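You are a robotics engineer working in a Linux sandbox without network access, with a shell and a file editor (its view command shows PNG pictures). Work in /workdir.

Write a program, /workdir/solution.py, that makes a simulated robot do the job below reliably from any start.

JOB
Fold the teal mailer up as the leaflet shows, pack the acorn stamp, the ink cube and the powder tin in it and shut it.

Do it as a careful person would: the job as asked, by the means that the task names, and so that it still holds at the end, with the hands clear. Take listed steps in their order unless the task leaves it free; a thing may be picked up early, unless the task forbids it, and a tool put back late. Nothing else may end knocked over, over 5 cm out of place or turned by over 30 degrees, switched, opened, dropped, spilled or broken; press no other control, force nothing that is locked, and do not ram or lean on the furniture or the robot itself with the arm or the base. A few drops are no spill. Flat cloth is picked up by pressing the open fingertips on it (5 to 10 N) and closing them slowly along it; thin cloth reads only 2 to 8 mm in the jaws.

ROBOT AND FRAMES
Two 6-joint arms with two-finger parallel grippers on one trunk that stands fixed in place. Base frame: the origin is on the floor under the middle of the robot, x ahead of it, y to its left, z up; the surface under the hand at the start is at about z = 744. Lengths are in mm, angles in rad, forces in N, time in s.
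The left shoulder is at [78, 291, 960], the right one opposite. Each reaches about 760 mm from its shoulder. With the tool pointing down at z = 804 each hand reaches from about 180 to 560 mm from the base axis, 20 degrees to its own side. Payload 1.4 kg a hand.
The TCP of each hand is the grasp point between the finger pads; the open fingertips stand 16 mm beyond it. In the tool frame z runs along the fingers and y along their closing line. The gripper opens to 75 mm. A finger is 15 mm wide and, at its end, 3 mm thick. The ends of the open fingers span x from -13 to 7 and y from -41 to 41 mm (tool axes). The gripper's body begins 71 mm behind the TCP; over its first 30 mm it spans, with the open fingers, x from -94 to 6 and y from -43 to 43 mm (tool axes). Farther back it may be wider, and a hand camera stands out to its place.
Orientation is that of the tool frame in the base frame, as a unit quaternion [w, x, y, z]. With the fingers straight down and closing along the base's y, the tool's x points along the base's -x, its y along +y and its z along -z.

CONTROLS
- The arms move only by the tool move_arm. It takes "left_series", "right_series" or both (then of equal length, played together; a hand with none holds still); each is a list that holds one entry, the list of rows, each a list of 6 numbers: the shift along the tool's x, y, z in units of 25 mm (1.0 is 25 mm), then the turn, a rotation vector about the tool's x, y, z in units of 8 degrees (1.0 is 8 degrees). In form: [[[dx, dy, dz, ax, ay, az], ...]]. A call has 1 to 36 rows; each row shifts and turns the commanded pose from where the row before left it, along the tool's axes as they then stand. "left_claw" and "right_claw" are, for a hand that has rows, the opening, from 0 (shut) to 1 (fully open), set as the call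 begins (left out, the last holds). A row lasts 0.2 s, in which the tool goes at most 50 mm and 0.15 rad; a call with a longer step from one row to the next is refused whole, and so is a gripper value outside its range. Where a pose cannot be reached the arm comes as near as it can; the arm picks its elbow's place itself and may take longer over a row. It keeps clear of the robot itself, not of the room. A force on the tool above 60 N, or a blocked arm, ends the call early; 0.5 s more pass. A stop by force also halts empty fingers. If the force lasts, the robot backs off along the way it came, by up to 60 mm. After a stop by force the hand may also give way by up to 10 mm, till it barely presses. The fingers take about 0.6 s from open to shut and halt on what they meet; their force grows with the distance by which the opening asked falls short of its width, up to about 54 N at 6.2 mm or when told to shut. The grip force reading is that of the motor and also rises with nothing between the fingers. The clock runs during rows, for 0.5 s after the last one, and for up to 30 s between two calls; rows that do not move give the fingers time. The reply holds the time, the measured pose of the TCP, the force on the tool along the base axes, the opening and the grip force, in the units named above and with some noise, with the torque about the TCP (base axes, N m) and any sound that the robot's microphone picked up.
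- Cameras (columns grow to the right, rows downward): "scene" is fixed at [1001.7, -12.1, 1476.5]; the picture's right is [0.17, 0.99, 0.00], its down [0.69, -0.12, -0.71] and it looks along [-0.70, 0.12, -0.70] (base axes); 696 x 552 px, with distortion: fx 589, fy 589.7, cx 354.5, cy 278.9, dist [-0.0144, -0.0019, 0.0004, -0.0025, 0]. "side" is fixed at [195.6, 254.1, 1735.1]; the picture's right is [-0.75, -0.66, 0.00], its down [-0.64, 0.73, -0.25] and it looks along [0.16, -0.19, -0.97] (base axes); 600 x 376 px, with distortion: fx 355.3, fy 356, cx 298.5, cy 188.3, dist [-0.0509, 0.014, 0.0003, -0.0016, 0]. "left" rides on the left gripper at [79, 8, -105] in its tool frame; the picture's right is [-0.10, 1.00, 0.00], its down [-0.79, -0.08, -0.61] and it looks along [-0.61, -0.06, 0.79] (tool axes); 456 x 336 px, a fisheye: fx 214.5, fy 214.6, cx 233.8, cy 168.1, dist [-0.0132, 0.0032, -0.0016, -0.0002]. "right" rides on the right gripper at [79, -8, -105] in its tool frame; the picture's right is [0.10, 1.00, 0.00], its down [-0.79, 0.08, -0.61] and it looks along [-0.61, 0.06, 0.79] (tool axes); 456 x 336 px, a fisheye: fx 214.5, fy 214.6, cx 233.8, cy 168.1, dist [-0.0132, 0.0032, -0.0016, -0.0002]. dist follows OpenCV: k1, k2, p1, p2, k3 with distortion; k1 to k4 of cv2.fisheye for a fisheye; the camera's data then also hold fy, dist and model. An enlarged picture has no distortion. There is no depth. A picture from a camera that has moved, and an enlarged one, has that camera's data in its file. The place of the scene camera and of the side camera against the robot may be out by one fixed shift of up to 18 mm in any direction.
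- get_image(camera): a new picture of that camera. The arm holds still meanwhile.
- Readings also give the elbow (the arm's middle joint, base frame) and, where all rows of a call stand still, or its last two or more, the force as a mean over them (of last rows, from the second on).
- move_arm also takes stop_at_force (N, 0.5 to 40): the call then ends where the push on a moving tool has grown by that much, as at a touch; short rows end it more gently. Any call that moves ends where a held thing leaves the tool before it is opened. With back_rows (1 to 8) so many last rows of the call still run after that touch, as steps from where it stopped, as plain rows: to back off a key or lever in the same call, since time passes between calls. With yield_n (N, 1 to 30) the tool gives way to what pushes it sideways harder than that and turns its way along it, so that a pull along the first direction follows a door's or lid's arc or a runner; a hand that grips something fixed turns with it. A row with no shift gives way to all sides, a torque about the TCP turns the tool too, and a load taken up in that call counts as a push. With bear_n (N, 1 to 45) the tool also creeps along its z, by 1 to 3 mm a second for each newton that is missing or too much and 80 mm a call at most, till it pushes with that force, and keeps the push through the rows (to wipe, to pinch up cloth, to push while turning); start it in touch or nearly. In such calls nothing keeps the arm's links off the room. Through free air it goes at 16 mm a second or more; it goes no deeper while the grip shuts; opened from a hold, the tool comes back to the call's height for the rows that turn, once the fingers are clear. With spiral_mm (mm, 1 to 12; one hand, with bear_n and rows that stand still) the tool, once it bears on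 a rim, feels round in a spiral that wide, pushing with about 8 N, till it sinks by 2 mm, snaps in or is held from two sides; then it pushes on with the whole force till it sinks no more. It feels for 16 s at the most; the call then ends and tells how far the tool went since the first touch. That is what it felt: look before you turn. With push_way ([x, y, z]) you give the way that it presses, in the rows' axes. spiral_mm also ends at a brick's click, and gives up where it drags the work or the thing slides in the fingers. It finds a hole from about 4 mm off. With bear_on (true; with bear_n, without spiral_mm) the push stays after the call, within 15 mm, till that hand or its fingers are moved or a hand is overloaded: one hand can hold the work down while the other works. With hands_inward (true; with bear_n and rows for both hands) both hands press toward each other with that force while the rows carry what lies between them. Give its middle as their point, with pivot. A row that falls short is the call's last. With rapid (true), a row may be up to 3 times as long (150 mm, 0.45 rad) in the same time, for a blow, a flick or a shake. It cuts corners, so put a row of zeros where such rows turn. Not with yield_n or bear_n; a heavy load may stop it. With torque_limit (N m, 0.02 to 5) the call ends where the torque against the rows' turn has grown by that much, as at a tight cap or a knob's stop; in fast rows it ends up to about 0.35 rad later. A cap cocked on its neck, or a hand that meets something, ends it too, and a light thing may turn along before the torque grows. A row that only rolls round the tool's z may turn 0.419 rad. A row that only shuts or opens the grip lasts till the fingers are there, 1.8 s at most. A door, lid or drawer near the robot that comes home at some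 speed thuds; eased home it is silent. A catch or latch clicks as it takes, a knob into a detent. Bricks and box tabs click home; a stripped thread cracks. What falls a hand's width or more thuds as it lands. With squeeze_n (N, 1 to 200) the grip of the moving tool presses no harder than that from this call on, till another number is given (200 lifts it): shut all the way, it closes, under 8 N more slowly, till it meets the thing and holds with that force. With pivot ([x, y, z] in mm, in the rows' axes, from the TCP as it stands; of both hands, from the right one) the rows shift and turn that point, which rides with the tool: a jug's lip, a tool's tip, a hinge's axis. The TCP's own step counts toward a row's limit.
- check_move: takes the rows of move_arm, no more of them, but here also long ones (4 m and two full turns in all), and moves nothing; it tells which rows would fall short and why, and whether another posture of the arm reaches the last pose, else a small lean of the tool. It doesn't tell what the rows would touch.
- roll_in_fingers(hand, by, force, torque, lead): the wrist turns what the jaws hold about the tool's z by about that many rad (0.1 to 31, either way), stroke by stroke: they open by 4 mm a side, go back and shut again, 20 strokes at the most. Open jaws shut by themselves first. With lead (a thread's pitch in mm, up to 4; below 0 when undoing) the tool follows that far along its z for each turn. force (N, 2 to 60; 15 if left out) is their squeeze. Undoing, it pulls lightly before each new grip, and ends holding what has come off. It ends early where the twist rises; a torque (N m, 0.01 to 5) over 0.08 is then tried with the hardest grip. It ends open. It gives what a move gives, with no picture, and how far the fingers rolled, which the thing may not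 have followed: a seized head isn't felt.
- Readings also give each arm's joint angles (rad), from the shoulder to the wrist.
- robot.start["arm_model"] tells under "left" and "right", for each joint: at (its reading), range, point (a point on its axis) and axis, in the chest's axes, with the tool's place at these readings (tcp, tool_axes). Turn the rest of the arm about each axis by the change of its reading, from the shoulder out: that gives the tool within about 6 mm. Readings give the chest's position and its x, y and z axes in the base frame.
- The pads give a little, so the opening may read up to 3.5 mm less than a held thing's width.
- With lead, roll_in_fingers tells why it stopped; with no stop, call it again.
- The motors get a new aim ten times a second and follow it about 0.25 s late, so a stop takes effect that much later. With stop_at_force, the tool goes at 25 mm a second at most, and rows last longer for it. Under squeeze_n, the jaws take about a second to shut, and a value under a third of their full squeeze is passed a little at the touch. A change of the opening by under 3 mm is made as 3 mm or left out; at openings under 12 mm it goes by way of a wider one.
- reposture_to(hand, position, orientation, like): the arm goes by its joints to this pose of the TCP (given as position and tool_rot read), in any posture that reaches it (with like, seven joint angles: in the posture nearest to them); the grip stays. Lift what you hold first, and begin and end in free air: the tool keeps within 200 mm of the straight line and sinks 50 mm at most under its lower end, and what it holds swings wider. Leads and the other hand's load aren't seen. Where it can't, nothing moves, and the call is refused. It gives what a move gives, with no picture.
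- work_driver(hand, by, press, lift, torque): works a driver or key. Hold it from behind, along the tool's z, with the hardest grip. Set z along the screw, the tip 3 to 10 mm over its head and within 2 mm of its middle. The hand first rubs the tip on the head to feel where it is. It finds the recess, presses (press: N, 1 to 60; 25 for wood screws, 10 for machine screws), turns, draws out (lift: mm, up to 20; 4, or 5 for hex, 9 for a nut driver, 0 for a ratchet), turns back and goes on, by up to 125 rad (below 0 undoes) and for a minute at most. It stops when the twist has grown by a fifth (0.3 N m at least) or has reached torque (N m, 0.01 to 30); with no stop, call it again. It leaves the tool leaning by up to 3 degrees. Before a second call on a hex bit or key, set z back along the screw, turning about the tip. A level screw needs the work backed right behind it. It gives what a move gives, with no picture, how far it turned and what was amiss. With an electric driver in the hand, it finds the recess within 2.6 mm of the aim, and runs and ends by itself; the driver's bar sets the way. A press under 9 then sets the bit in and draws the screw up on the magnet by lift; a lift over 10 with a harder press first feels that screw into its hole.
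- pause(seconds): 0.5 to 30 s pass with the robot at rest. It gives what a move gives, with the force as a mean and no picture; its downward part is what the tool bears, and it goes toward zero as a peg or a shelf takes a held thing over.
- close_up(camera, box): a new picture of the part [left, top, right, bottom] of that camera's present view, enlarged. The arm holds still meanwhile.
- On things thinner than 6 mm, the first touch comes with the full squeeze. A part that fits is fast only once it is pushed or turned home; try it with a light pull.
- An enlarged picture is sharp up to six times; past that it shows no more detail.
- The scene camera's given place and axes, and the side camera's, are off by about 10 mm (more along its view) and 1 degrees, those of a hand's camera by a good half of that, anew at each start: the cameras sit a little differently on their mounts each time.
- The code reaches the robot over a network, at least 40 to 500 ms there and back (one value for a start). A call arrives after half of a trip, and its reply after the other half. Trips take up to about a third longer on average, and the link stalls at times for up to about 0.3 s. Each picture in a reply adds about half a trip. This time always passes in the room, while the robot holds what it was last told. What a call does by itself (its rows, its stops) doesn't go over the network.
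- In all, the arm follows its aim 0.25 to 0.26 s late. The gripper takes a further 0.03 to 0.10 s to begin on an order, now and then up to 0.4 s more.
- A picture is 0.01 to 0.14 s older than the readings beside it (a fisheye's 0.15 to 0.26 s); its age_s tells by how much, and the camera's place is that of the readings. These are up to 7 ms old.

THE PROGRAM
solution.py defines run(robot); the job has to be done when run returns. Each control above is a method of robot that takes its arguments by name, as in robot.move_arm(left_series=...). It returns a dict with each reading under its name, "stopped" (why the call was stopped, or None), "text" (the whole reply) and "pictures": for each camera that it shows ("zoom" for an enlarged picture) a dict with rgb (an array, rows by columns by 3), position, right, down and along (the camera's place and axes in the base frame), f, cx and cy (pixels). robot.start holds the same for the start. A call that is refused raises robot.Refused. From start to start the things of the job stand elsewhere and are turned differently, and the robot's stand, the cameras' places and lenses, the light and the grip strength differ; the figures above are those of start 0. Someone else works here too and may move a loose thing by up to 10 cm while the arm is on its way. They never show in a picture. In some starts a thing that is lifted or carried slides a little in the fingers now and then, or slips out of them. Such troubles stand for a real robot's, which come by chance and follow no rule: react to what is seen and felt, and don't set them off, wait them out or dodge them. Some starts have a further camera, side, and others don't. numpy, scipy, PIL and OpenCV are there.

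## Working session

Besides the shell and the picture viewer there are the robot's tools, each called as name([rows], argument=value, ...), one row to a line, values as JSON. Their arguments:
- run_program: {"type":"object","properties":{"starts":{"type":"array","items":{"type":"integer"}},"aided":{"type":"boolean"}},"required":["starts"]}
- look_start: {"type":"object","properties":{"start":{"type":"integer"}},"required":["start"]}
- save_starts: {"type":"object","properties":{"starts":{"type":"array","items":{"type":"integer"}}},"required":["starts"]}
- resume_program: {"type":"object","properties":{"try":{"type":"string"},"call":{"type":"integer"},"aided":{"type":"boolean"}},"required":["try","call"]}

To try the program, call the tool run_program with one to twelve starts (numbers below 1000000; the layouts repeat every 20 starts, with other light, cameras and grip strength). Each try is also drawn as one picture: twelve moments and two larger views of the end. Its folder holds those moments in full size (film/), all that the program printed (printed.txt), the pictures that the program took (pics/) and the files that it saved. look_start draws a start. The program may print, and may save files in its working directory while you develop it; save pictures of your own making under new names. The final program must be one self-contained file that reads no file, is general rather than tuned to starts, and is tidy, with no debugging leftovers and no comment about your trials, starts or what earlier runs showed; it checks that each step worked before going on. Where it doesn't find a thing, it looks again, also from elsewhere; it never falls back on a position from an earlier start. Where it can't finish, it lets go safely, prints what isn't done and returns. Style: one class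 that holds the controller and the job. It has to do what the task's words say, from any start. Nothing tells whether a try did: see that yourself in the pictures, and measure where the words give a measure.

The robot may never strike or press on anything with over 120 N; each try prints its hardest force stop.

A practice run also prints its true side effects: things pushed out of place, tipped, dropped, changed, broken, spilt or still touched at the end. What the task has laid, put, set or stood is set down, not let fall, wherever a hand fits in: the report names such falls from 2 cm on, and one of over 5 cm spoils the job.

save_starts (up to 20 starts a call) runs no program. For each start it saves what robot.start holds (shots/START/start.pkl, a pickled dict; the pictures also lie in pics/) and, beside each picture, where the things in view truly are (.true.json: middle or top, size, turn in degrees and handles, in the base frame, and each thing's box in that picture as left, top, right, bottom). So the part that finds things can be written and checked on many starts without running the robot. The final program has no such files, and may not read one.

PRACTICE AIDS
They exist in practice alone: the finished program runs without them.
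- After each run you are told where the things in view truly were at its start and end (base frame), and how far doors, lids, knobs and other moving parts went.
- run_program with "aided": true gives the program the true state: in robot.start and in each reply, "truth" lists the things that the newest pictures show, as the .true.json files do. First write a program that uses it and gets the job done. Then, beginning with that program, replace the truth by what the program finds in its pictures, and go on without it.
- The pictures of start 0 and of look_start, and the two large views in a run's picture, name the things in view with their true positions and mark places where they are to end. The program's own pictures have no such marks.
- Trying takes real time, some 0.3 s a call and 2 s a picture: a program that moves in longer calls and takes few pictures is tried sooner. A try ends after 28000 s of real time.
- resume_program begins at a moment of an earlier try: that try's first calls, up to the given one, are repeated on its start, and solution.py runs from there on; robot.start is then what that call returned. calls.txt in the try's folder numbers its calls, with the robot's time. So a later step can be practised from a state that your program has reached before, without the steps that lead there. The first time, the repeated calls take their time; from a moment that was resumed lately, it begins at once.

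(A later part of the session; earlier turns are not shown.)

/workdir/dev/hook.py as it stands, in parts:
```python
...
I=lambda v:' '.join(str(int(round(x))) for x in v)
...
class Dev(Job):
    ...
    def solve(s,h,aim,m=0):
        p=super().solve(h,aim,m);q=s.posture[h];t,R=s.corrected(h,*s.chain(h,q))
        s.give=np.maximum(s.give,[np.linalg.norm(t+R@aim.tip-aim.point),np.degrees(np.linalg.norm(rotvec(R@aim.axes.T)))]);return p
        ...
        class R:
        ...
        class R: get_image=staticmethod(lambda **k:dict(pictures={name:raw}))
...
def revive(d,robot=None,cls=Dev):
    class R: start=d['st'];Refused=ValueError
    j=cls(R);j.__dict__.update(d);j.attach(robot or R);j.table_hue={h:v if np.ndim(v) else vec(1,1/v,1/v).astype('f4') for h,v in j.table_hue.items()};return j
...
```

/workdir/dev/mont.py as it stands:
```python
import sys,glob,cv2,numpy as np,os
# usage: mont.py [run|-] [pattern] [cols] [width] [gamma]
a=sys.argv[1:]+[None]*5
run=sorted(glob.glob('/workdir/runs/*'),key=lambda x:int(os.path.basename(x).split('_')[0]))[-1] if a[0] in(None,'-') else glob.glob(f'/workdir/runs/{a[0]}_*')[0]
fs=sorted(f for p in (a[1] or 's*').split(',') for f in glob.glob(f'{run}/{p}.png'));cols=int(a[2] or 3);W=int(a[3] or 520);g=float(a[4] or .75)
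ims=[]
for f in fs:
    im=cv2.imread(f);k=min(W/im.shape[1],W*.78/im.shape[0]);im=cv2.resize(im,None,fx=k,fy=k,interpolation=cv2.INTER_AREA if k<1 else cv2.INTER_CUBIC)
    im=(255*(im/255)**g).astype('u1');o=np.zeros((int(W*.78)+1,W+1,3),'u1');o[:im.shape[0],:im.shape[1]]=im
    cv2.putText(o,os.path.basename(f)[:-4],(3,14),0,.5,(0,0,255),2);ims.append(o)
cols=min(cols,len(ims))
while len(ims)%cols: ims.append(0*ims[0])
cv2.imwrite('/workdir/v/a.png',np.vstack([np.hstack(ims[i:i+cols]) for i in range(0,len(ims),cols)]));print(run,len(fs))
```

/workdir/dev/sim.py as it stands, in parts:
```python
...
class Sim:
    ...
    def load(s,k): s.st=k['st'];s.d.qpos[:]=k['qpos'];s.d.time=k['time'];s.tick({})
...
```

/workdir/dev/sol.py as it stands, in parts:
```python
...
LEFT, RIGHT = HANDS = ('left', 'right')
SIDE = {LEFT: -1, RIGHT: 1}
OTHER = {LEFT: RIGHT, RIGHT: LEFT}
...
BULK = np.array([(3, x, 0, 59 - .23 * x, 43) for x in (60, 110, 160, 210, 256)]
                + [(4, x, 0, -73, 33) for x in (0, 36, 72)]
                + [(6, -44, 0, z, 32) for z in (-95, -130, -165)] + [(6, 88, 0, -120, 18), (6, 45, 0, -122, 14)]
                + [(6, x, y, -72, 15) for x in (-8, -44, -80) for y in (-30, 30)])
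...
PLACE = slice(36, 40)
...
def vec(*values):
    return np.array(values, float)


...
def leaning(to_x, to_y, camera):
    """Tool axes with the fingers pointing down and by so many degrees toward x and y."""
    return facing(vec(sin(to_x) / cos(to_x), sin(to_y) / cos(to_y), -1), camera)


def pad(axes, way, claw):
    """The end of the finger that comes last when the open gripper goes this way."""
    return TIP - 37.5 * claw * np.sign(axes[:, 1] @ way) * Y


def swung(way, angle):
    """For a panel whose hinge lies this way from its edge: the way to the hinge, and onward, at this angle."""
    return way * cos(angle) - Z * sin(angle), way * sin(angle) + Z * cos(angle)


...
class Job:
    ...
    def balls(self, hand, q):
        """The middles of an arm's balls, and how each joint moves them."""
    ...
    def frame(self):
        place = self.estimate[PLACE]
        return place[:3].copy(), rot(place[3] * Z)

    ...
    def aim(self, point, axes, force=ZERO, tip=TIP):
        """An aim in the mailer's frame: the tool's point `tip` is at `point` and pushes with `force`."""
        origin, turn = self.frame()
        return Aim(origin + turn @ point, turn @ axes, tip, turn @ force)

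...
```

```bash
cd /workdir && sed -n 1150,1470p dev/sol.py; cat dev/hook.py
```

```text
        cream = cv2.blur(np.nan_to_num(red - blue), (5, 5))
        mean, square = (cv2.blur(values, (29, 29)) for values in (cream, cream ** 2))
        pale = (abs(mean - .15) < .27) & (square - mean ** 2 < .1 ** 2)
        light = red + 2.5 * cream.clip(0, .2)
        for radius in (17.5, 19, 20.5, 22):
            inside, outside = (np.array([np.roll(light, (round(r * cos(t)), round(r * sin(t))), (0, 1))
                                         for t in range(0, 360, 15)]) for r in (radius - 3, radius + 3))
            score = cv2.blur(pale * np.sort(np.nan_to_num(inside - outside), 0)[2:12].mean(0), (3, 3))
            i, j = np.unravel_index(score.argmax(), score.shape)
            yield Thing(score[i, j], vec(xs[i], ys[j], ground), None, (44, 44))

    def find_thing(self, camera, name, around, reach):
        """The best match for a thing within `reach` of a point, or None."""
        xs, ys = (np.arange(-reach, reach + 1.) + value for value in around[:2])
        ground = self.frame()[0][2] + 5
        found = self.find_tin(camera, xs, ys, ground) if name == TIN else self.find_block(camera, name, xs, ys, ground)
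        return max((thing for thing in found if thing.match > .2), key=lambda thing: thing.match, default=None)

    def spot(self, names):
        """Looks over the table for these things, from as many places as it takes."""
        found = {}
        for x, y, lean in ((430, -200, -5), (500, -250, 22), (340, -130, -15), (500, -80, 25), (360, -330, -12)):
            self.go(RIGHT, Aim(vec(x, y, self.frame()[0][2] + 150), leaning(lean, 0, -X), TIP, ZERO), claw=1)
            camera = self.develop(self.picture(RIGHT))
            for name in names:
                thing = self.find_thing(camera, name, (x + 10, y), 260)
                if thing and (name not in found or thing.match > found[name].match):
                    found[name] = thing
            if all(name in found and found[name].match > .6 for name in names):
                break
        self.things.update(found)
        for name in set(names) - set(found):
            raise Trouble(f"the {name} isn't in view")

    def strain(self, hand, aim):
        """By how many mm and degrees the hand would miss an aim, and how near it would come to the mailer."""
        before = self.posture[hand], self.wound[hand]
        self.posture[hand] = self.arms[hand]['at']
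        self.solve(hand, aim)
        q, (self.posture[hand], self.wound[hand]) = self.posture[hand], before
        tcp, axes = self.corrected(hand, *self.chain(hand, q))
        turns, shifts = (part[RIM_PANEL] for part in self.panel_frames(self.folds))
        gaps = np.linalg.norm(np.einsum('nij,nj->ni', turns, RIM) + shifts - self.balls(hand, q)[0][:, None], axis=2)
        return (np.linalg.norm(tcp + axes @ aim.tip - aim.point) + np.degrees(np.linalg.norm(rotvec(axes @ aim.axes.T)))
                + max(0, (BULK[:, 4:] + 35 - gaps).max()))

    def best_grasp(self, name, lean):
        """How to take a thing across two opposite sides at about this lean: aim, lean, width and length."""
        thing, grasps = self.things[name], []
        outward = thing.foot - self.arms[RIGHT]['point'][0]
        easy = np.degrees(np.arctan2(outward[1], outward[0]))
        ways = easy + vec(0, 35, -35, 70, -70) if thing.angle is None else thing.angle + vec(0, 90, 180, 270)
        for number, way in enumerate(ways):
            ahead, width = compass(way), thing.sides[1 - number % 2]
            tips = thing.foot + np.outer((-1, 1), np.cross(Z, ahead)) * (width / 2 + 12)
            crowding = sum(max(0, 30 - np.linalg.norm(tip - other.foot))
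                           for tip in tips for other in self.things.values() if other is not thing)
            for tilt in lean + vec(0, 8, -10, 16, -20) if cos(way - easy) > -.2 else ():
                aim = Aim(thing.foot + 2 * ahead + (7 * sin(tilt) - 1) * Z,
                          facing(ahead * sin(tilt) - Z * cos(tilt), -ahead), TIP, ZERO)
                cost = self.strain(RIGHT, aim) + crowding + abs(tilt - lean) / 4 - 3 * cos(way - easy)
                grasps.append((cost, aim, tilt, width, thing.sides[number % 2]))
        return min(grasps, key=lambda grasp: grasp[0])[1:]

    def pick(self, name, lean):
        """Takes a thing up, once a look from just above shows it where it was thought to be. Gives lean and length."""
        for _ in range(5):
            thought, aim = self.things[name], self.best_grasp(name, lean)[0]
            self.go(RIGHT, aim._replace(point=aim.point + 52 * Z), claw=1)
            seen = self.find_thing(self.develop(self.picture(RIGHT)), name, thought.foot, 150)
            if seen is None:
                self.spot([name])
                continue
            self.things[name] = seen
            if np.linalg.norm(seen.foot - thought.foot) < 15:
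                break
        aim, lean, width, length = self.best_grasp(name, lean)
        self.go(RIGHT, aim._replace(point=aim.point + 40 * Z), claw=min(1, (width + 20) / 75))
        self.go(RIGHT, aim, step=10)
        self.grip(RIGHT, 0, squeeze_n=18)
        if abs(self.gap(RIGHT) - width + 2) > 10:
            raise Trouble(f"the {name} isn't between the fingers")
        self.shift(RIGHT, 42 * Z, step=15)
        return lean, length

    def pack(self, name):
        """Sets a thing down in the box: the cube in the middle, the farther of the others on the left."""
        if name not in self.things:
            self.spot([name])
        lean, self.lengths[name] = self.pick(name, 31 - 5 * self.row.index(name))
        left, right = -73 + self.lengths[self.row[0]], 68 - self.lengths[self.row[2]]
        x = ((left - 73) / 2, (left + right) / 2, (right + 68) / 2)[self.row.index(name)] - 3.5
        del self.things[name]
        axes, width = leaning(-np.clip(lean, 15, 37 - x / 5), 0, X), self.gap(RIGHT)
        self.to(RIGHT, axes, (175, -10, 50), (140, 0, 78), (x + 10, 0, 78), step=20)
        if width < 12 or self.gap(RIGHT) < 12:
            raise Trouble(f'the {name} slipped out')
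        if not self.look(RIGHT, search=True):
            self.inspect(RIGHT)
        self.to(RIGHT, axes, (x, 1, 76))
        for z in (20, 12, 5):
            self.to(RIGHT, axes, (x, 1, z), step=12)
            if self.tip(RIGHT)[2] > z + 6:
                break
        if self.gap(RIGHT) < 12:
            raise Trouble(f'the {name} slipped out')
        self.grip(RIGHT, (self.gap(RIGHT) + 7) / 75, squeeze_n=200)
        self.to(RIGHT, axes, (x + 5, 1, 85), step=15)
        self.to(RIGHT, axes, (175, -10, 100))

    def ready_box(self):
        """Draws the box toward the things, as far as there is room, and finds them."""
        self.unhold(LEFT)
        self.park(LEFT)
        self.inspect(RIGHT)
        goal = self.best_place(RIM.clip((-98, -56, 0), (98, 195, 0)) * (1.5, 1, 1), vec(382, 110, -84), vec(15, 40, 8))
        if np.linalg.norm((goal - self.place()) / (15, 35, 8)) > 1:
            self.take_wall()
            self.haul(RIGHT, goal)
            self.leave_wall()
        self.spot(THINGS)
        near, far = sorted((STAMP, TIN), key=lambda name: np.linalg.norm(self.things[name].foot - self.arms[RIGHT]['point'][0]))
        self.row = [far, CUBE, near]

    # ---- The lid

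    def take_wall(self):
        """Pinches the right side wall with the right hand."""
        axes = leaning(0, 28, -Y)
        self.to(RIGHT, axes, (92.4, -45, 100), claw=.5)
        self.look(RIGHT)
        self.to(RIGHT, axes, (92.4, -12, 28), claw=.3)
        self.grip(RIGHT, 0)
        if not 6 < self.gap(RIGHT) < 13:
            raise Trouble("the side wall isn't between the fingers")

    def leave_wall(self):
        self.shift(RIGHT, ZERO, step=12)
        self.grip(RIGHT, .3)
        self.shift(RIGHT, vec(0, -40, 62), vec(100, -33, 72))

    def on_lid(self, opening, x, up, inward):
        """A point `up` from the lid's hinge and `inward` of its face, with the lid open by so many degrees."""
        down, outward = swung(Y, opening)
        return vec(x, 54, 58) - up * down - inward * outward

    def lid_pinch(self, *force):
        return self.aim(self.on_lid(90, -68, 66, 0), leaning(20, 0, X), vec(*force))

    def lid_clamp(self, opening, claw=0, x=54, inward=0, force=ZERO):
        axes = facing(swung(Y, opening)[0] * cos(75) - X * sin(75), X)
        return self.aim(self.on_lid(opening, x, 55, inward - 37.5 * claw), axes, force)

    def raise_lid(self):
        """Hooks the lid by its left wing, brings it upright and pinches it."""
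        self.inspect(RIGHT)
        self.take_wall()
        self.go(RIGHT, self.aims[RIGHT]._replace(force=-25 * Z), step=8)
        self.inspect(LEFT)
        axes, start = leaning(20, 0, X), 180 - self.fold('back') - self.fold('lid')

        def hook(opening, x, behind=0, push=0):
            return self.aim(self.on_lid(opening, x, 90, 0) + vec(0, behind, -20), axes,
                            -push * swung(Y, opening)[1], pad(axes, -Y, .8))

        self.to(LEFT, axes, (-200, 20, 130), claw=.8)
        self.go(LEFT, hook(start, -165, 28), hook(start, -102, 28))
        self.go(LEFT, *[hook(opening, -102, 0, 2) for opening in np.linspace(start - 5, 90, 4)], step=10)
        self.go(LEFT, hook(90, -68, 0, 2), step=10)
        self.go(LEFT, *[self.lid_pinch(0, -2, 0)] * 4, claw=0)
        if not 1 < self.gap(LEFT) < 5:
            raise Trouble("the lid isn't between the fingers")
        self.go(LEFT, self.lid_pinch(0, -2, -22), step=8)
        self.expect({'lid': 0})
        self.leave_wall()

    def fold_right_wing(self):
        """Sweeps the wing round and clamps it flat on the lid; that hand then holds the lid."""
        def sweep(angle, claw, ahead=8, radius=31, push=6):
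            return self.lid_clamp(90, claw, 84.4 + radius * cos(angle) - ahead * sin(angle),
                                  radius * sin(angle) + ahead * cos(angle), -push * vec(sin(angle), cos(angle), 0))

        self.go(RIGHT, sweep(0, .8, -20, 100, 0), claw=.8)
        self.look(RIGHT)
        self.go(RIGHT, sweep(0, .8, -20, 34, 0))
        for angle, claw in ((0, .8), (20, .8), (45, .8), (70, .8), (90, .8), (120, .8), (145, .6)):
            self.move({RIGHT: [sweep(angle, claw)], LEFT: [self.lid_pinch(2 * sin(angle), 3 * cos(angle) - 2.5, -22)]},
                      10, {RIGHT: claw})
        for claw in (.3, 0, 0):
            self.go(RIGHT, self.lid_clamp(90, claw, inward=30 * claw), claw=claw)
        if not 4 < self.gap(RIGHT) < 14:
            raise Trouble("the wing isn't clamped on the lid")
        self.move({RIGHT: [self.lid_clamp(90, force=vec(0, -4, -18))], LEFT: [self.lid_pinch(0, 0, 0)]}, 10)
        self.expect({'right wing': 175})
        self.grip(LEFT, .5)
        self.shift(LEFT, vec(-107, 0, 16))

    def fold_left_wing(self):
        """Pushes the wing in, and lowers the lid till the side wall keeps it there."""
        def push(opening, angle, ahead=5, radius=36):
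            down, outward = swung(Y, opening)
            along, onward = -X * cos(angle) - outward * sin(angle), X * sin(angle) - outward * cos(angle)
            return self.aim(self.on_lid(opening, -84.4, 58, 0) + radius * along + ahead * onward,
                            facing(down + X, -X), 6 * onward * (ahead > 0))

        self.go(LEFT, push(90, 0, -25, 100), claw=0)
        self.look(LEFT)
        self.go(LEFT, push(90, 0, -25))
        self.go(LEFT, *[push(90, angle) for angle in np.linspace(15, 95, 7)], step=10)
        for opening, press in ((75, 14), (62, 10), (50, 8)):
            force = -2 * swung(Y, opening)[1] - press * Z
            self.move({LEFT: [push(opening, 95)], RIGHT: [self.lid_clamp(opening, force=force)]}, 10)
        self.expect({'lid': 38, 'left wing': 85})
        self.shift(LEFT, vec(-54, 15, 15))
        self.to(LEFT, leaning(20, 0, -X), (-140, -5, 130), (-140, -5, 200))

    def tuck_in(self):
        """Bends the tuck flap down with one finger, and lowers the lid by that corner till the flap is inside."""
        def bend(angle, lean=0, behind=3, push=6):
            axes, (back, outward) = leaning(20, lean, -X), swung(Y, 52 - angle)
            return self.aim(self.on_lid(52, -25, 105, 0) - 35 * back + behind * outward, axes,
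                            -push * (Z + .25 * outward * Y), pad(axes, Y, 1))

        def corner(opening, lean):
            return self.aim(self.on_lid(opening, -25, 105, 0) + 32 * vec(0, sin(lean), -cos(lean)),
                            leaning(20, lean, -X), -4 * Z)

        self.go(RIGHT, self.lid_clamp(52, force=-7 * Z), step=8)
        self.look(LEFT, 5)
        self.go(LEFT, bend(0, -10, 25, 0), claw=1)
        self.go(LEFT, bend(0, push=2), *map(bend, (10, 30, 50, 75, 95)), step=10)
        self.expect({'tuck': 80})
        self.look(LEFT, 5)
        for claw, lean in ((.8, 6), (.7, 10), (.6, 12)):
            self.go(LEFT, corner(52, lean), claw=claw, step=8)
        self.go(RIGHT, self.lid_clamp(52))
        self.grip(RIGHT, .3)
        self.go(RIGHT, self.lid_clamp(52, x=135), step=12)
        self.go(RIGHT, self.lid_clamp(70, x=195))
        self.expect({'right wing': 100})
        for opening, lean in ((42, 21), (34, 28), (28, 32), (23, 34)):
            self.expect({'tuck': 108})
            self.look(LEFT, 5)
            self.go(LEFT, corner(opening, lean), step=8)
            self.expect({'lid': 90 - opening})
        self.look(LEFT, 5)

    def press_lid(self):
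        axes = leaning(-50, 8, X)
        self.to(RIGHT, axes, (150, -20, 115), (60, -20, 110), claw=0)
        self.to(RIGHT, axes, (60, -20, 90), step=10)
        self.shift(LEFT, vec(0, -5, 14), step=5, claw=.66)
        self.shift(LEFT, vec(-20, -24, 48), vec(-180, 0, 80))
        self.go(RIGHT, self.aim((60, -25, 66), axes), self.aim((60, -25, 64), axes, -12 * Z), step=6)
        self.unhold(RIGHT, 40)
        self.to(RIGHT, leaning(-20, 8, X), (0, -40, 95))
        self.go(RIGHT, self.aim((0, -42, 64), leaning(-20, 8, X)), self.aim((0, -42, 61), leaning(-20, 8, X), -15 * Z), step=6)
        self.unhold(RIGHT)

    def let_go(self):
        """Eases the hands off whatever they touch, the harder pressing one last, and parks them."""
        for hand in sorted(HANDS, key=lambda hand: np.linalg.norm(self.aims[hand].force)):
            tcp, axes = self.pose(hand)
            self.aims[hand] = Aim(tcp + axes @ TIP, axes, TIP, ZERO)
            with suppress(Trouble):
                self.grip(hand, min(1, (self.gap(hand) + 10) / 75), step=12, squeeze_n=200)
                back = -70 * axes[:, 2] @ self.frame()[1] * (self.tip(hand)[2] < 170)
                self.shift(hand, back, back + max(0, 150 - self.tip(hand)[2] - back[2]) * Z)
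            with suppress(Trouble):
                self.park(hand)

    def attempt(self, step, tries=3):
        """Takes a step; after a mishap it lets go, looks at the mailer anew and tries again."""
        for number in range(tries):
            try:
                if number and self.room is not None:
                    self.play = 15. * (self.play > 0)
                    self.inspect(LEFT, 15)
                    self.park(LEFT)
                return step()
            except Trouble:
                self.let_go()
                if number == tries - 1:
                    raise

    def steps(self):
        yield 'find the mailer', self.find_mailer
        yield 'lay the mailer out', self.lay_out
        yield 'raise the front wall', self.raise_front
        yield 'raise the back wall', self.raise_back
        yield 'crease the front wall', self.crease_front
        for hand in (RIGHT, LEFT):
            yield f'fold the {hand} ears', partial(self.fold_ears, hand)
        yield 'square the walls', self.square_walls
        for hand in HANDS:
            yield f'raise the {hand} side', partial(self.raise_side, hand)
            yield f'crease the {hand} side', partial(self.crease_side, hand)
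            yield f'roll the {hand} side', partial(self.roll_side, hand)
        yield 'find the things', self.ready_box
        for name in THINGS:
            yield f'pack the {name}', partial(self.pack, name)
        yield 'raise the lid', self.raise_lid
        yield 'fold the right wing', self.fold_right_wing
        yield 'fold the left wing', self.fold_left_wing
        yield 'tuck the flap in', self.tuck_in
        yield 'press the lid shut', self.press_lid

    def run(self):
        todo = dict(self.steps())
        try:
            for name, step in list(todo.items()):
                self.attempt(step)
                del todo[name]
        except Trouble as trouble:
            print(f'Stopped: {trouble}. Not done: {", ".join(todo)}.')
        self.let_go()


def run(robot):
    Job(robot).run()
"""development wrapper round sol.Job: logging, checkpoints, truth"""
import sys,os,glob,pickle,time
import sol
from sol import *
np.set_printoptions(precision=1,suppress=True,linewidth=200)
TN={'front':'front wall','back':'back wall','lid':'lid','tuck':'tuck flap'}
for h in HANDS: TN.update({h+' wing':h+' lid wing',h+' front ear':h+' front ear',h+' back ear':h+' back ear',h+' outer':h+' outer wall',h+' top':h+' wall top',h+' inner':h+' inner wall'})
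short=lambda n:''.join(w[0] for w in n.split())
I=lambda v:' '.join(str(int(round(x))) for x in v)
class Proxy:
    def __init__(s,r,job): s.r=r;s.job=job;s.start=r.start;s.Refused=r.Refused
    def __getattr__(s,n):
        def f(**k):
            r=getattr(s.r,n)(**k);s.job.n+=1;s.job.note(r);return r
        return f
LOW={'move','go','to','shift','grip','sweep','hold','unhold','hold_floor','look','inspect','where','park','f','<lambda>'}
class Dev(Job):
    cheat=False;quiet=False
    def __init__(s,robot):
        s.n=0;s.truth={};s.old={};s.done=[];s.nl=0;super().__init__(robot);s.attach(robot);s.z0=s.truth['']['centre'][2] if s.truth else 0
    def attach(s,r): s.sim=r if type(r).__name__=='Sim' else None;s.robot=Proxy(r,s);s.note(r.start)
    def state(s): return {k:v for k,v in s.__dict__.items() if k not in('robot','sim','labels','cam','debug')}
    def note(s,r):
        for t in r.get('truth') or []: s.truth[t['name'].replace('teal mailer','').strip()]=t
    def where(s):
        f=sys._getframe(1)
        while f.f_code.co_name in LOW: f=f.f_back
        return f.f_lineno
    def ang(s,full=False):
        if not s.truth: return ''
        d={short(k):round(t['now']) for k,t in s.truth.items() if 'now' in t}
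        t=s.truth[''];d.update(zip(['X','Y','Z','yaw','tilt'],map(round,list(t['centre'])+[t['yaw'],t['tilt']])))
        Q=rot(np.radians(t['yaw'])*Z)
        for n in THINGS:
            if n in s.truth and np.linalg.norm(p:=np.subtract(s.truth[n]['centre'],t['centre'])@Q)<110: d.update(zip([n[0].upper()+c for c in 'xyzt'],map(round,[*p,s.truth[n].get('tilt',0)])))
        old={} if full else s.old;ch={k:v for k,v in d.items() if abs(v-old.get(k,0))>1};s.old={**old,**ch}
        return ' '.join(f'{k}={v}' for k,v in ch.items())+(' {'+s.sim.flush()+'}' if s.sim else '').replace(' {}','')
    def send(s,poses,options):
        r=super().send(poses,options)
        if r: print('  STOP',s.n,r[:220])
        for l in s.readings['text'].split('\n'):
            if l.startswith('heard'): print('  ',l)
        return r
    def solve(s,h,aim,m=0):
        p=super().solve(h,aim,m);q=s.posture[h];t,R=s.corrected(h,*s.chain(h,q))
        s.give=np.maximum(s.give,[np.linalg.norm(t+R@aim.tip-aim.point),np.degrees(np.linalg.norm(rotvec(R@aim.axes.T)))]);return p
    give=np.zeros(2)
    def move(s,aims,*a,**k):
        s.give=np.zeros(2)
        try: super().move(aims,*a,**k)
        finally:
            o,Q=s.frame();an=s.ang();t=''
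            for h in aims:
                e=s.tip(h)-(s.aims[h].point-o)@Q
                if an or not s.sim or abs(e).max()>5: t+=f' {h[0].upper()} {I(s.tip(h))} e {I(e)} F {I(s.readings[h+"_force"]@Q)} g{s.gap(h):.0f}'
            if s.give[0]>2 or s.give[1]>5: t+=' GIVE '+I(s.give)
            if t and not s.quiet: print(f' {s.where()}'+('' if s.sim else f'#{s.n}')+t,'|',an)
    def true_place(s):
        t=s.truth[''];a=np.radians(t['yaw']);a+=round((s.estimate[PLACE][3]-a)/np.pi)*np.pi
        return np.r_[t['centre'][:2],s.z0,a]
    def true_folds(s): return np.array([s.truth['']['tilt']*(s.fold('floor')>0)]+[s.truth.get(TN[n],{}).get('now',0)*(n!='back' or s.fold('floor')==0) for n in list(PANELS)[1:]])
    def develop(s,c): return c and super().develop(c)
    def fit(s,*a): r=super().fit(*a);s.shares.append(r[4]);return r
    def look(s,name,*a,**k):
        if s.sim:
            if not s.fold('floor'): s.estimate[PLACE]=s.true_place()
            s.folds=s.true_folds();return True
        s.shares=[];pre=pickle.dumps(s.state());p0=s.estimate[PLACE].copy();t0=s.tip(name) if name in HANDS else ZERO
        ok=super().look(name,*a,**k);s.nl+=1
        pickle.dump((pre,s.raw,(name,None,a,k),s.truth),open(f'look{s.nl:03d}.pkl','wb'))
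        cv2.imwrite(f's{s.nl:03d}_{s.where()}.png',s.overlay(s.raw,name))
        tf=s.true_folds() if s.truth else s.folds
        if not s.quiet: print(f' {s.where()} look{s.nl} {name[0].upper()}','/'.join('%.2f'%x for x in s.shares),'' if ok else 'BAD','d',I((s.estimate[PLACE]-p0)*[1,1,1,57]),'tip',I(s.tip(name)-t0) if name in HANDS else '',*[f'{short(n)}={s.fold(n):.0f}({tf[NUMBER[n]]:.0f})' for n in PANELS if abs(s.fold(n)-tf[NUMBER[n]])>(3.5 if s.play[NUMBER[n]] else 9) or not s.truth and s.play[NUMBER[n]]])
        return ok
    def picture(s,name,box=None):
        if s.sim: return
        class R:
            def get_image(_,**k): r=real.get_image(**k);s.raw=r['pictures'][name];return r
            def close_up(_,**k): r=real.close_up(**k);s.raw=r['pictures']['zoom'];return r
        real=s.robot;s.robot=R()
        try: return super().picture(name,box)
        finally: s.robot=real
    def placed(s,raw,name):
        class R: get_image=staticmethod(lambda **k:dict(pictures={name:raw}))
        real=s.robot;s.robot=R
        try: return Job.picture(s,name)
        finally: s.robot=real
    def overlay(s,raw,name):
        c=s.placed(raw,name);_,_,P,_,outer=s.edges(c,s.folds);im=cv2.resize(raw['rgb'][...,::-1],None,fx=2,fy=2,interpolation=cv2.INTER_CUBIC)
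        for p,o in zip(project(c,P),outer): cv2.circle(im,tuple(np.clip(p*2+1,-9,9999).astype(int).tolist()),1,(0,0,255) if o else (0,255,255),-1)
        return im
    def state(s): return {k:v for k,v in s.__dict__.items() if k not in('robot','sim','labels','cam','debug','raw')}
    def let_go(s):
        e=sys.exc_info()[1]
        if e: print('TROUBLE',s.n,e);s.troubles=getattr(s,'troubles',[])+[f'{len(s.done)}:{str(e)[:30]}'];s.shot([(-60,25),(-150,25)],260)
        super().let_go()
    def calibrate(s,h):
        if not s.sim: super().calibrate(h)
    def find_mailer(s):
        if s.sim: s.park(*HANDS);s.look(LEFT)
        else: super().find_mailer()
    def survey(s):
        if not s.sim: return super().survey()
        s.room=np.full([len(c) for c in CHART],99.)
    def lay_out(s):
        if s.sim and os.environ.get('STAY'): return s.survey()
        super().lay_out()
    def best_place(s,*a):
        r=super().best_place(*a)
        if s.sim and os.environ.get('STAY')=='2': r=s.place()
        print('   place',I(s.place()),'->',I(r),'room',s.clearance(r[None],a[0]));return r
    def find_thing(s,c,n,*a):
        t=s.truth.get(n)
        if s.sim: return Thing(1,vec(*t['centre'][:2],s.z0+5),None if n==TIN else t['yaw'],t['size'][:2])
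        r=super().find_thing(c,n,*a);s.nl+=1;pickle.dump((pickle.dumps(s.state()),s.raw,(n,a),s.truth),open(f'find{s.nl:03d}.pkl','wb'))
        print('   find',s.nl,n,r and f'{r.match:.2f} {I(r.foot[:2])} {I(r.sides)} a{r.angle and round(r.angle)}',t and I(t['centre'][:2]));return r
    def shot(s,views=((-60,25),),r=200,cam=None):
        if s.sim: return s.sim.shot('',views)
        cam=cam or ('side' if 'side' in s.cams else 'scene');c=s.cams[cam];P=s.frame()[0]+40*Z;u,v=project(c,P);r=r*c['f']/np.linalg.norm(P-c['position']);H,W=c['shape'];a=r*W/H
        s.nl+=1;cv2.imwrite(f'c{s.nl:03d}.png',s.robot.close_up(camera=cam,box=[int(max(0,u-a)),int(max(0,v-r)),int(min(W,u+a)),int(min(H,v+r))])['pictures']['zoom']['rgb'][...,::-1])
def start(robot,cls=Dev):
    if not robot.start.get('clock'):
        j=cls(robot);j.cams={n:dict(c,rgb=0,shape=c['rgb'].shape[:2]) for n,c in robot.start['pictures'].items()};j.st={k:v for k,v in robot.start.items() if k!='pictures'};return j
    best=[]
    for f in sorted(glob.glob('/workdir/runs/*/ck_*.pkl'))[::-1]:
        if abs(float(f.split('_')[-1][:-4])-robot.start['clock'])>3: continue
        d=pickle.load(open(f,'rb'));e=max(np.abs(np.subtract(d['readings'][h+'_position'],robot.start[h+'_position'])).max() for h in HANDS);best.append((round(e/.5),len(best),f,d))
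    if best and min(best)[0]<8:
        print('resume',min(best)[:3]);j=revive(min(best)[3],robot,cls);j.readings=robot.start;return j
    raise RuntimeError('no checkpoint %s %s'%(robot.start['clock'],[b[:3] for b in best]))
def revive(d,robot=None,cls=Dev):
    class R: start=d['st'];Refused=ValueError
    j=cls(R);j.__dict__.update(d);j.attach(robot or R);j.table_hue={h:v if np.ndim(v) else vec(1,1/v,1/v).astype('f4') for h,v in j.table_hue.items()};return j
def play(j,last=None,save=None):
    for i,(name,step) in enumerate(j.steps()):
        if j.done and i<=[n for n,_ in j.steps()].index(j.done[-1]): continue
        print(f'== {i} {name}, from call {j.n}')
        try: j.attempt(step) if hasattr(j,'attempt') else step()
        except Trouble as e:
            print('FAILED',i,name,j.troubles);return False
        j.done.append(name);j.readings=j.robot.pause(seconds=.5);print('  ',j.ang(True))
        if save: save(i)
        else: pickle.dump(j.state(),open(f'ck_{j.n}_{j.readings["clock"]}.pkl','wb'))
        if i==last: break
    if last is None: j.let_go()
    print('OK to',i,'call',j.n,'clock',j.readings['clock'],getattr(j,'troubles',''));return True
```

```bash
cd /workdir && cat dev/t_h.py dev/ed.py dev/o dev/s dev/exp.py; W=170 dev/o 071_start64 2 2 | head -60
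```

```text
from hook import *
f=sorted(glob.glob('/workdir/runs/071_start64/ck_*'))[1];j=revive(pickle.load(open(f,'rb')));j.estimate[:36]=0
def ik(h,aim):
    j.posture[h]=j.arms[h]['at'];j.wound[OTHER[h]]=j.arms[OTHER[h]]['at']+[SIDE[h]*0-1.5,0,0,0,0,0];j.give=np.zeros(2);j.solve(h,aim);j.give=np.zeros(2);j.solve(h,aim);return j.balls(h,j.wound[h])[0],j.give,j.balls(h,j.posture[h])[0]

res={}
for P in[(283,190,-61),(305,130,-76),(335,120,-84),(350,200,-68),(380,130,-84),(400,240,-90)]:
  j.estimate[PLACE]=[*P[:2],749,np.radians(P[2])];x=-25 if 232<j.aim((-25,-111,0),np.eye(3)).point[0]<300 else 25
  if P[0]>290: j.things={}
  ax=leaning(0,3,-X);L=[ik(LEFT,j.aim(vec(x,54,0)-165.5*swung(Y,t)[0],ax,7*swung(Y,t)[0],pad(ax,Y,.7))) for t in(0,15,28,40,66)];o,Q=j.frame()
  for c in[(tx,ty,cy) for tx in(-45,-52,-58) for ty in(-8,-20,-32) for cy in(.6,-.3,-.7,-1.5)]:
    ax=leaning(c[0],c[1],X+c[2]*Y);R,g,R0=ik(RIGHT,j.aim((x+56,100,6),ax,vec(0,-2,-34)));M=(R0-o)@Q
    res.setdefault(c,[]).append([min((np.linalg.norm(l[0][:,None]-R,axis=2)-BULK[:,4]-BULK[:,4:]).min() for l in L),(M[:,2]-BULK[:,4]).min(),((M[8:,1]-54)*sin(70)+M[8:,2]*cos(70)-BULK[8:,4]).min(),-g[0],-100*abs(j.wound[RIGHT]-j.posture[RIGHT]).max()])
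for c,r in res.items():
    r=np.array(r)
    if r[:,0].min()>22 and r[:,2].min()>5: print(c,'clear',I(r[:,0]),'low',I(r[:,1]),'flap',I(r[:,2]),'give',I(-r[:,3]),'tw',I(-r[:,4]))
s=open('/workdir/dev/sol.py').read()
def rep(a,b,n=1):
    global s
    assert s.count(a)==n or (n==0 and s.count(a)),(s.count(a),a)
    s=s.replace(a,b)
def method(name,text):
    """replace a method (or add it before steps)"""
    global s
    import re
    m=re.search(r'    def %s\(.*?(?=\n    def |\n    # ----|\n\ndef |\Z)'%name,s,re.S)
    text=text.strip('\n')+'\n' if text else ''
    if m: s=s[:m.start()]+text+s[m.end()+(not text):]
    else: i=s.index('    def steps(');s=s[:i]+text+'\n'+s[i:]
def save(): open('/workdir/dev/sol.py','w').write(s)
#!/bin/bash
# o RUN FROMSTAGE [TOSTAGE]: only lines with changes/looks
sed -n "/^== $2 /,/^== ${3:-99} /p" /workdir/runs/$1*/out.txt | grep -v '| *$' | sed 's/ e [-0-9 ]* F/ F/' | cut -c1-${W:-130}
#!/bin/bash
cd /workdir/dev; OMP_NUM_THREADS=1 python sim.py "$@" 2>&1 | cut -c1-${W:-170}
from hook import *
def run(robot): play(start(robot))
== 2 raise the front wall, from call 66
 884 look19 R 0.87  d 6 1 -1 1 tip -3 -10 -1
 847 look20 L 0.86  d -5 1 0 0 tip 3 5 0
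  STOP 78 left hand out of reach, approached as far as the arm can: row 1 (row 1: the arm would meet the other arm; short by 5.0 mm and 0.07 rad)
  STOP 79 left hand out of reach, approached as far as the arm can: row 1 (row 1: the arm would meet the other arm; short by 7.0 mm and 0.07 rad)
 847 look21 L 0.90  d -1 0 0 0 tip 0 1 0
  STOP 82 left hand out of reach, approached as far as the arm can: row 1 (row 1: the arm would meet the robot's body; short by 11.0 mm and 0.07 rad)
  STOP 83 left hand out of reach, approached as far as the arm can: row 1 (row 1: the arm would meet the robot's body; short by 22.0 mm and 0.105 rad)
 854#86 L 27 -102 45 F 3 -6 -3 g54 GIVE 0 5 | bw=14 fw=5 Z=762 tilt=14
  STOP 87 left hand out of reach, approached as far as the arm can: row 2 (row 2: the arm would meet the other arm; short by 3.0 mm and 0.052 rad)
  STOP 88 left hand out of reach, approached as far as the arm can: row 1 (row 1: the arm would meet the other arm; short by 5.0 mm and 0.052 rad)
  STOP 89 left hand out of reach, approached as far as the arm can: row 1 (row 1: the arm would meet the other arm; short by 4.0 mm and 0.035 rad)
  STOP 90 left hand out of reach, approached as far as the arm can: row 1 (row 1: the arm would meet the other arm; short by 4.0 mm and 0.035 rad)
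 854#91 L 27 5 151 F -2 -2 -1 g53 GIVE 3 14 | bw=0 fw=0 Z=749 tilt=0
 895 look22 L 0.90  d 1 0 0 -1 tip 0 0 0
  STOP 95 left hand out of reach, approached as far as the arm can: row 6 (row 6: the arm would meet the other arm; short by 11.0 mm and 0.07 rad)
  STOP 96 left hand out of reach, approached as far as the arm can: row 1 (row 1: the arm would meet the other arm; short by 13.0 mm and 0.07 rad)
  STOP 97 left hand out of reach, approached as far as the arm can: row 3 (row 3: the arm would meet the other arm; short by 9.0 mm and 0.105 rad)
TROUBLE 101 the front wall isn't between the fingers
 1414 look24 L 0.53/0.54/0.53  d -1 -3 0 0 tip -2 3 0 f=35(0) f=18(0)
 884 look25 R 0.69  d 4 3 0 0 tip 1 -6 0 f=40(0) f=19(0)
 847 look26 L 0.77  d -3 1 0 0 tip 2 2 0 f=36(0) f=17(0)
 847 look27 L 0.73  d 0 0 0 0 tip 1 0 0 f=36(0) f=17(1)
  STOP 125 left hand out of reach, approached as far as the arm can: row 1 (row 1: the arm would meet the robot's body; short by 20.0 mm and 0.087 rad)
  STOP 126 left hand out of reach, approached as far as the arm can: row 1 (row 1: the arm would meet the robot's body; short by 23.0 mm and 0.14 rad)
 854#129 L 25 -102 44 F -2 -7 1 g53 GIVE 1 5 | bw=13 fw=5 Z=762 tilt=14
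 854#130 L 27 -1 148 F -2 -2 -1 g53 GIVE 1 8 | bw=0 fw=0 Z=749 tilt=0
 895 look28 L 0.89  d 1 0 0 0 tip 0 0 0
  STOP 134 left hand out of reach, approached as far as the arm can: row 6 (row 6: the arm would meet the other arm; short by 4.0 mm and 0.017 rad)
  STOP 135 left hand out of reach, approached as far as the arm can: row 3 (row 3: the arm would meet the other arm; short by 11.0 mm and 0.105 rad)
  STOP 136 left hand out of reach, approached as far as the arm can: row 1 (row 1: the arm would meet the other arm; short by 12.0 mm and 0.087 rad)
  STOP 138 stopped in row 6 (left hand): the force on the tool passed its limit at 66 N (the readings are from after the stop); the commanded pose is now the measured one
TROUBLE 138 stopped in row 6 (left hand): the force on the tool passed its limit at 66 N (the readings are from after the stop); the commanded pose is now the measured on
  STOP 141 left hand out of reach, approached as far as the arm can: row 2 (row 2: the arm would meet the other arm; short by 15.0 mm and 0.0 rad)
  STOP 142 left hand out of reach, approached as far as the arm can: row 1 (row 1: the arm would meet the other arm; short by 9.0 mm and 0.087 rad)
  STOP 143 stopped in row 1 (left hand): the arm was blocked (arm near the robot's body); the commanded pose is now the measured one
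  STOP 144 left hand out of reach, approached as far as the arm can: row 2 (row 2: the arm would meet the other arm; short by 11.0 mm and 0.017 rad)
  STOP 145 left hand out of reach, approached as far as the arm can: row 1 (row 1: the arm would meet the other arm; short by 37.0 mm and 0.087 rad)
  STOP 146 left hand out of reach, approached as far as the arm can: row 1 (row 1: the arm would meet the other arm; short by 38.0 mm and 0.105 rad)
  STOP 147 left hand out of reach, approached as far as the arm can: row 1 (row 1: the arm would meet the other arm; short by 37.0 mm and 0.105 rad)
  STOP 148 left hand out of reach, approached as far as the arm can: row 1 (row 1: the arm would meet the other arm; short by 34.0 mm and 0.122 rad)
  STOP 152 left hand out of reach, approached as far as the arm can: row 14 (row 14: the arm would meet the robot's body; short by 7.0 mm and 0.035 rad)
 1414 look30 L 0.56/0.56/0.56  d -2 0 0 0 tip 1 1 0 f=33(0) f=22(-0)
 884 look31 R 0.61  d 3 1 0 1 tip 0 -4 0 f=33(0) f=22(-0)
 847 look32 L 0.71  d -2 1 0 0 tip 2 1 0 f=33(0) f=22(-0)
  STOP 167 left hand out of reach, approached as far as the arm can: row 1 (row 1: the arm would meet the other arm; short by 9.0 mm and 0.07 rad)
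  STOP 168 left hand out of reach, approached as far as the arm can: row 1 (row 1: the arm would meet the other arm; short by 12.0 mm and 0.087 rad)
 847 look33 L 0.78  d -1 0 0 0 tip 1 0 0 f=33(0) f=21(0)
  STOP 171 left hand out of reach, approached as far as the arm can: row 1 (row 1: the arm would meet the robot's body; short by 10.0 mm and 0.07 rad)
  STOP 172 left hand out of reach, approached as far as the arm can: row 1 (row 1: the arm would meet the robot's body; short by 12.0 mm and 0.07 rad)
  STOP 173 left hand out of reach, approached as far as the arm can: row 1 (row 1: the arm would meet the robot's body; short by 9.0 mm and 0.087 rad)
 854#176 L 28 -103 42 F -1 -7 0 g53 | row=2 bw=13 fw=5 Y=190 Z=761 tilt=13
 854#177 L 29 7 144 F 4 2 0 g53 GIVE 1 11 | row=0 bw=0 fw=0 Z=749 tilt=0
 847 look34 L 0.61  d -1 -1 0 0 tip 0 2 0 f=29(0) f=19(0)
 847 look35 L 0.54  d 0 0 0 0 tip 1 0 0 f=24(0) f=16(-0)
  STOP 187 left hand out of reach, approached as far as the arm can: row 1 (row 1: the arm would meet the robot's body; short by 13.0 mm and 0.035 rad)
  STOP 188 left hand out of reach, approached as far as the arm can: row 1 (row 1: the arm would meet the robot's body; short by 8.0 mm and 0.07 rad)
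 854#191 L 25 -99 46 F -4 -9 2 g53 GIVE 1 9 | row=2 bw=14 fw=7 Z=762 tilt=14
 854#192 L 34 10 147 F -2 -1 0 g53 GIVE 1 10 | row=0 bw=0 fw=0 Z=749 tilt=0
TROUBLE 193 the front edge doesn't come up
```

```bash
cd /workdir/dev && sed -i 's/if r\[:,0\].min()>22 and r\[:,2\].min()>5:/if r[:,0].min()>20 or c==(-45,-8,.6):/' t_h.py && python t_h.py
```

```text
(-45, -8, 0.6) clear 6 14 22 22 40 56 low 31 30 30 31 30 33 flap 3 5 5 -11 5 -9 give 0 0 0 4 0 0 tw 27 25 23 24 23 31
(-45, -8, -1.5) clear 24 36 47 49 71 112 low 35 35 35 30 34 28 flap -44 -9 -9 -65 -25 -54 give 5 0 0 5 3 1 tw 32 31 31 27 30 31
(-45, -20, -0.7) clear 24 34 49 40 68 97 low 29 35 34 25 34 26 flap -37 10 17 -59 -13 -51 give 3 2 0 4 4 2 tw 30 31 31 38 31 31
(-45, -20, -1.5) clear 27 44 54 62 76 113 low 33 32 31 25 30 27 flap -45 -2 10 -68 -22 -54 give 5 3 1 3 5 1 tw 32 31 31 38 32 31
(-45, -32, -0.7) clear 24 41 55 33 75 109 low 30 33 31 24 29 25 flap -37 5 14 -57 -15 -50 give 5 3 3 6 5 2 tw 32 31 31 27 32 31
(-45, -32, -1.5) clear 30 42 61 56 81 115 low 30 30 28 24 26 27 flap -46 0 7 -65 -22 -54 give 5 5 3 6 5 2 tw 32 31 31 29 32 31
(-52, -8, -0.7) clear 34 42 52 43 75 99 low 19 29 29 25 29 26 flap -40 -11 -11 -61 -14 -51 give 3 0 0 4 0 2 tw 29 31 31 38 31 31
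(-52, -8, -1.5) clear 36 47 59 62 82 113 low 24 24 24 19 24 27 flap -47 -17 -17 -68 -22 -54 give 4 0 0 4 1 1 tw 32 31 31 42 32 31
(-52, -20, -0.7) clear 33 47 57 37 82 109 low 20 26 25 24 25 25 flap -40 2 7 -59 -19 -51 give 5 0 0 6 3 2 tw 34 31 31 28 30 31
(-52, -20, -1.5) clear 41 51 63 56 85 114 low 23 22 22 24 21 27 flap -51 -3 3 -65 -22 -54 give 3 1 0 5 4 1 tw 30 31 31 29 32 31
(-52, -32, 0.6) clear 21 21 28 24 47 51 low 20 18 19 32 -2 32 flap 14 39 39 -6 31 -3 give 1 0 0 3 4 1 tw 20 28 28 39 43 31
(-52, -32, -0.3) clear 25 43 57 32 76 88 low 21 25 26 25 20 25 flap -28 13 23 -51 -8 -48 give 3 4 3 4 3 3 tw 28 31 31 38 28 31
(-52, -32, -0.7) clear 35 52 62 42 86 115 low 19 24 22 24 21 25 flap -42 -1 12 -61 -21 -50 give 5 3 3 6 3 2 tw 34 31 31 29 30 31
(-52, -32, -1.5) clear 40 57 70 68 89 116 low 21 21 20 23 17 27 flap -49 -6 4 -68 -26 -54 give 5 3 3 4 3 2 tw 32 31 31 35 31 31
(-58, -8, -0.3) clear 20 34 45 27 64 70 low 21 19 20 25 21 25 flap -21 4 4 -45 2 -45 give 3 0 0 4 1 3 tw 28 31 31 39 31 31
(-58, -8, -0.7) clear 41 52 63 52 85 112 low 18 20 20 25 20 25 flap -43 -20 -20 -64 -20 -51 give 1 0 0 4 0 1 tw 24 31 31 37 31 31
(-58, -8, -1.5) clear 45 54 66 67 87 114 low 16 18 18 23 19 27 flap -50 -23 -23 -68 -25 -55 give 4 0 0 3 0 1 tw 31 31 31 36 31 31
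(-58, -20, -0.3) clear 24 43 56 21 84 84 low 21 18 19 24 18 25 flap -27 10 11 -48 -6 -48 give 3 0 0 6 1 3 tw 29 31 31 24 20 31
(-58, -20, -0.7) clear 41 54 65 47 89 115 low 19 17 17 24 18 25 flap -46 -4 -4 -62 -18 -51 give 3 0 0 6 3 2 tw 33 31 31 30 30 31
(-58, -20, -1.5) clear 43 56 66 57 94 115 low 18 17 17 23 17 27 flap -50 -6 -6 -66 -25 -54 give 5 0 0 5 0 1 tw 32 31 31 29 26 31
(-58, -32, -0.3) clear 29 56 67 38 77 98 low 20 18 18 24 20 25 flap -33 5 15 -56 -9 -49 give 3 3 0 4 5 3 tw 28 28 28 38 34 31
(-58, -32, -0.7) clear 45 56 67 56 88 116 low 10 17 17 22 13 26 flap -49 -4 9 -64 -23 -50 give 3 0 1 6 4 2 tw 35 29 30 30 36 31
(-58, -32, -1.5) clear 45 57 70 64 88 116 low 13 17 12 25 19 27 flap -54 -4 2 -68 -23 -54 give 4 3 2 4 5 2 tw 36 30 37 37 32 31
```

```bash
cd /workdir && ls runs/071_start64 | head -30; ls runs/071_start64/c*.png; python dev/mont.py 071_start64 'c0*' 2 700
```

```text
c023.png
c029.png
c036.png
calls.txt
ck_28_43.3.pkl
ck_66_103.1.pkl
film
film.png
find012.pkl
find013.pkl
find014.pkl
look001.pkl
look002.pkl
look003.pkl
look004.pkl
look005.pkl
look006.pkl
look007.pkl
look008.pkl
look009.pkl
look010.pkl
look011.pkl
look015.pkl
look016.pkl
look017.pkl
look018.pkl
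look019.pkl
look020.pkl
look021.pkl
look022.pkl
runs/071_start64/c023.png
runs/071_start64/c029.png
runs/071_start64/c036.pngTraceback (most recent call last):
  File "/workdir/dev/mont.py", line 4, in <module>
    run=sorted(glob.glob('/workdir/runs/*'),key=lambda x:int(os.path.basename(x).split('_')[0]))[-1] if a[0] in(None,'-') else glob.glob(f'/workdir/runs/{a[0]}_*')[0]
                                                                                                                               ~~~~~~~~~~~~~~~~~~~~~~~~~~~~~~~~~~~~^^^
IndexError: list index out of range
```

View /workdir/runs/071_start64/c036.png

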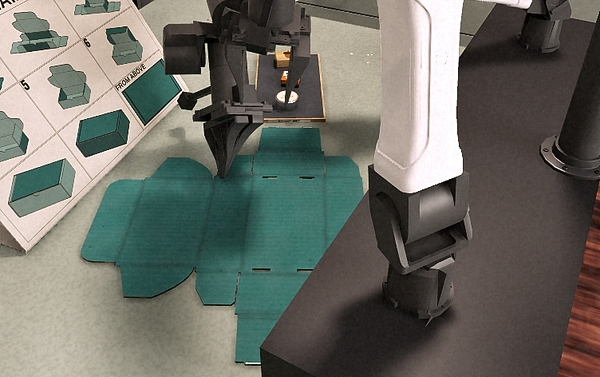

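```bash
cd /workdir/dev && cat > t_h.py <<'E'
from hook import *
f=sorted(glob.glob('/workdir/runs/071_start64/ck_*'))[1];j=revive(pickle.load(open(f,'rb')));j.estimate[:36]=0;j.things={}
def ik(h,aim):
    j.posture[h]=j.arms[h]['at'];j.wound[OTHER[h]]=j.arms[OTHER[h]]['at']+[SIDE[h]*0-1.5,0,0,0,0,0];j.give=np.zeros(2);j.solve(h,aim);j.give=np.zeros(2);j.solve(h,aim);return j.balls(h,j.wound[h])[0],j.give,j.balls(h,j.posture[h])[0]
for P in[(283,190,-61),(283,230,-61),(283,150,-61),(283,110,-61),(283,190,-50),(283,190,-75),(305,130,-76),(305,130,-62)]:
  j.estimate[PLACE]=[*P[:2],749,np.radians(P[2])];x=25;o,Q=j.frame();print(P,'tip',I(j.aim((x,-111,0),np.eye(3)).point))
  for c in[(-45,-8,.6),(-52,-32,.2)]:
    ax=leaning(c[0],c[1],X+c[2]*Y);R,g,R0=ik(RIGHT,j.aim((x+56,100,6),ax,vec(0,-2,-34)));t=''
    for a,lx in((0,0),(25,0),(45,0),(66,0),(66,15)):
      ax=leaning(lx,3,-X);L,g,_=ik(LEFT,j.aim(vec(x,54,0)-165.5*swung(Y,a)[0],ax,7*swung(Y,a)[0],pad(ax,Y,.7)))
      D=np.linalg.norm(L[:,None]-R,axis=2)-BULK[:,4]-BULK[:,4:];i,k=np.unravel_index(D.argmin(),D.shape)
      t+=f' | {D.min():.0f} L{i} R{k} g{g[1]:.0f}'
      if P==(283,190,-61) and a==45: t+=f' [{I((L[i]-o)@Q)}; {I((R[k]-o)@Q)}]'
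    print('  ',c,t)
E
python t_h.py
```

```text
(283, 190, -61) tip 198 114 749
   (-45, -8, 0.6)  | 31 L7 R1 g0 | 5 L7 R1 g0 | 18 L7 R7 g0 [140 -20 305; 204 18 267] | 31 L7 R6 g0 | 68 L18 R5 g0
   (-52, -32, 0.2)  | 33 L7 R1 g0 | 3 L7 R1 g0 | 16 L7 R7 g0 [140 -20 305; 205 5 263] | 30 L7 R6 g0 | 64 L18 R5 g0
(283, 230, -61) tip 198 154 749
   (-45, -8, 0.6)  | 15 L7 R2 g0 | 28 L7 R7 g0 | 45 L7 R7 g0 | 43 L18 R5 g0 | 77 L18 R5 g0
   (-52, -32, 0.2)  | 9 L7 R2 g0 | 21 L7 R7 g0 | 44 L18 R6 g0 | 35 L18 R5 g0 | 68 L18 R5 g0
(283, 150, -61) tip 198 74 749
   (-45, -8, 0.6)  | 47 L18 R18 g0 | 3 L7 R1 g0 | -2 L7 R1 g0 | 19 L7 R7 g0 | 63 L18 R3 g0
   (-52, -32, 0.2)  | 42 L7 R1 g0 | 4 L7 R1 g0 | 5 L7 R1 g0 | 22 L7 R7 g0 | 65 L18 R3 g0
(283, 110, -61) tip 198 34 749
   (-45, -8, 0.6)  | 42 L18 R18 g0 | 10 L7 R1 g0 | -17 L7 R1 g0 | 8 L7 R7 g0 | 57 L18 R3 g0
   (-52, -32, 0.2)  | 49 L7 R0 g0 | -1 L7 R0 g0 | -7 L7 R0 g0 | 22 L7 R7 g0 | 60 L18 R2 g0
(283, 190, -50) tip 214 99 749
   (-45, -8, 0.6)  | 6 L7 R2 g0 | -17 L7 R1 g0 | -2 L7 R7 g0 | 28 L7 R6 g0 | 59 L18 R5 g0
   (-52, -32, 0.2)  | 3 L7 R2 g0 | -24 L7 R1 g0 | -5 L7 R7 g0 | 17 L7 R5 g0 | 50 L18 R5 g0
(283, 190, -75) tip 182 137 749
   (-45, -8, 0.6)  | 45 L18 R18 g0 | 30 L7 R2 g0 | 29 L7 R2 g0 | 37 L7 R5 g0 | 73 L18 R5 g0
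   (-52, -32, 0.2)  | 58 L7 R1 g0 | 49 L7 R0 g0 | 62 L7 R1 g0 | 59 L18 R7 g0 | 89 L18 R6 g0
(305, 130, -76) tip 203 79 749
   (-45, -8, 0.6)  | 42 L18 R18 g0 | 25 L7 R2 g0 | 14 L7 R2 g0 | 28 L7 R5 g0 | 68 L18 R3 g0
   (-52, -32, 0.2)  | 52 L7 R0 g0 | 30 L7 R0 g0 | 38 L7 R0 g0 | 51 L18 R2 g0 | 83 L18 R7 g0
(305, 130, -62) tip 219 56 749
   (-45, -8, 0.6)  | 43 L7 R1 g0 | -3 L7 R1 g0 | -6 L7 R1 g0 | 15 L7 R7 g0 | 61 L18 R3 g0
   (-52, -32, 0.2)  | 36 L7 R1 g0 | -3 L7 R1 g0 | 1 L7 R1 g0 | 19 L7 R7 g0 | 63 L18 R3 g0
```

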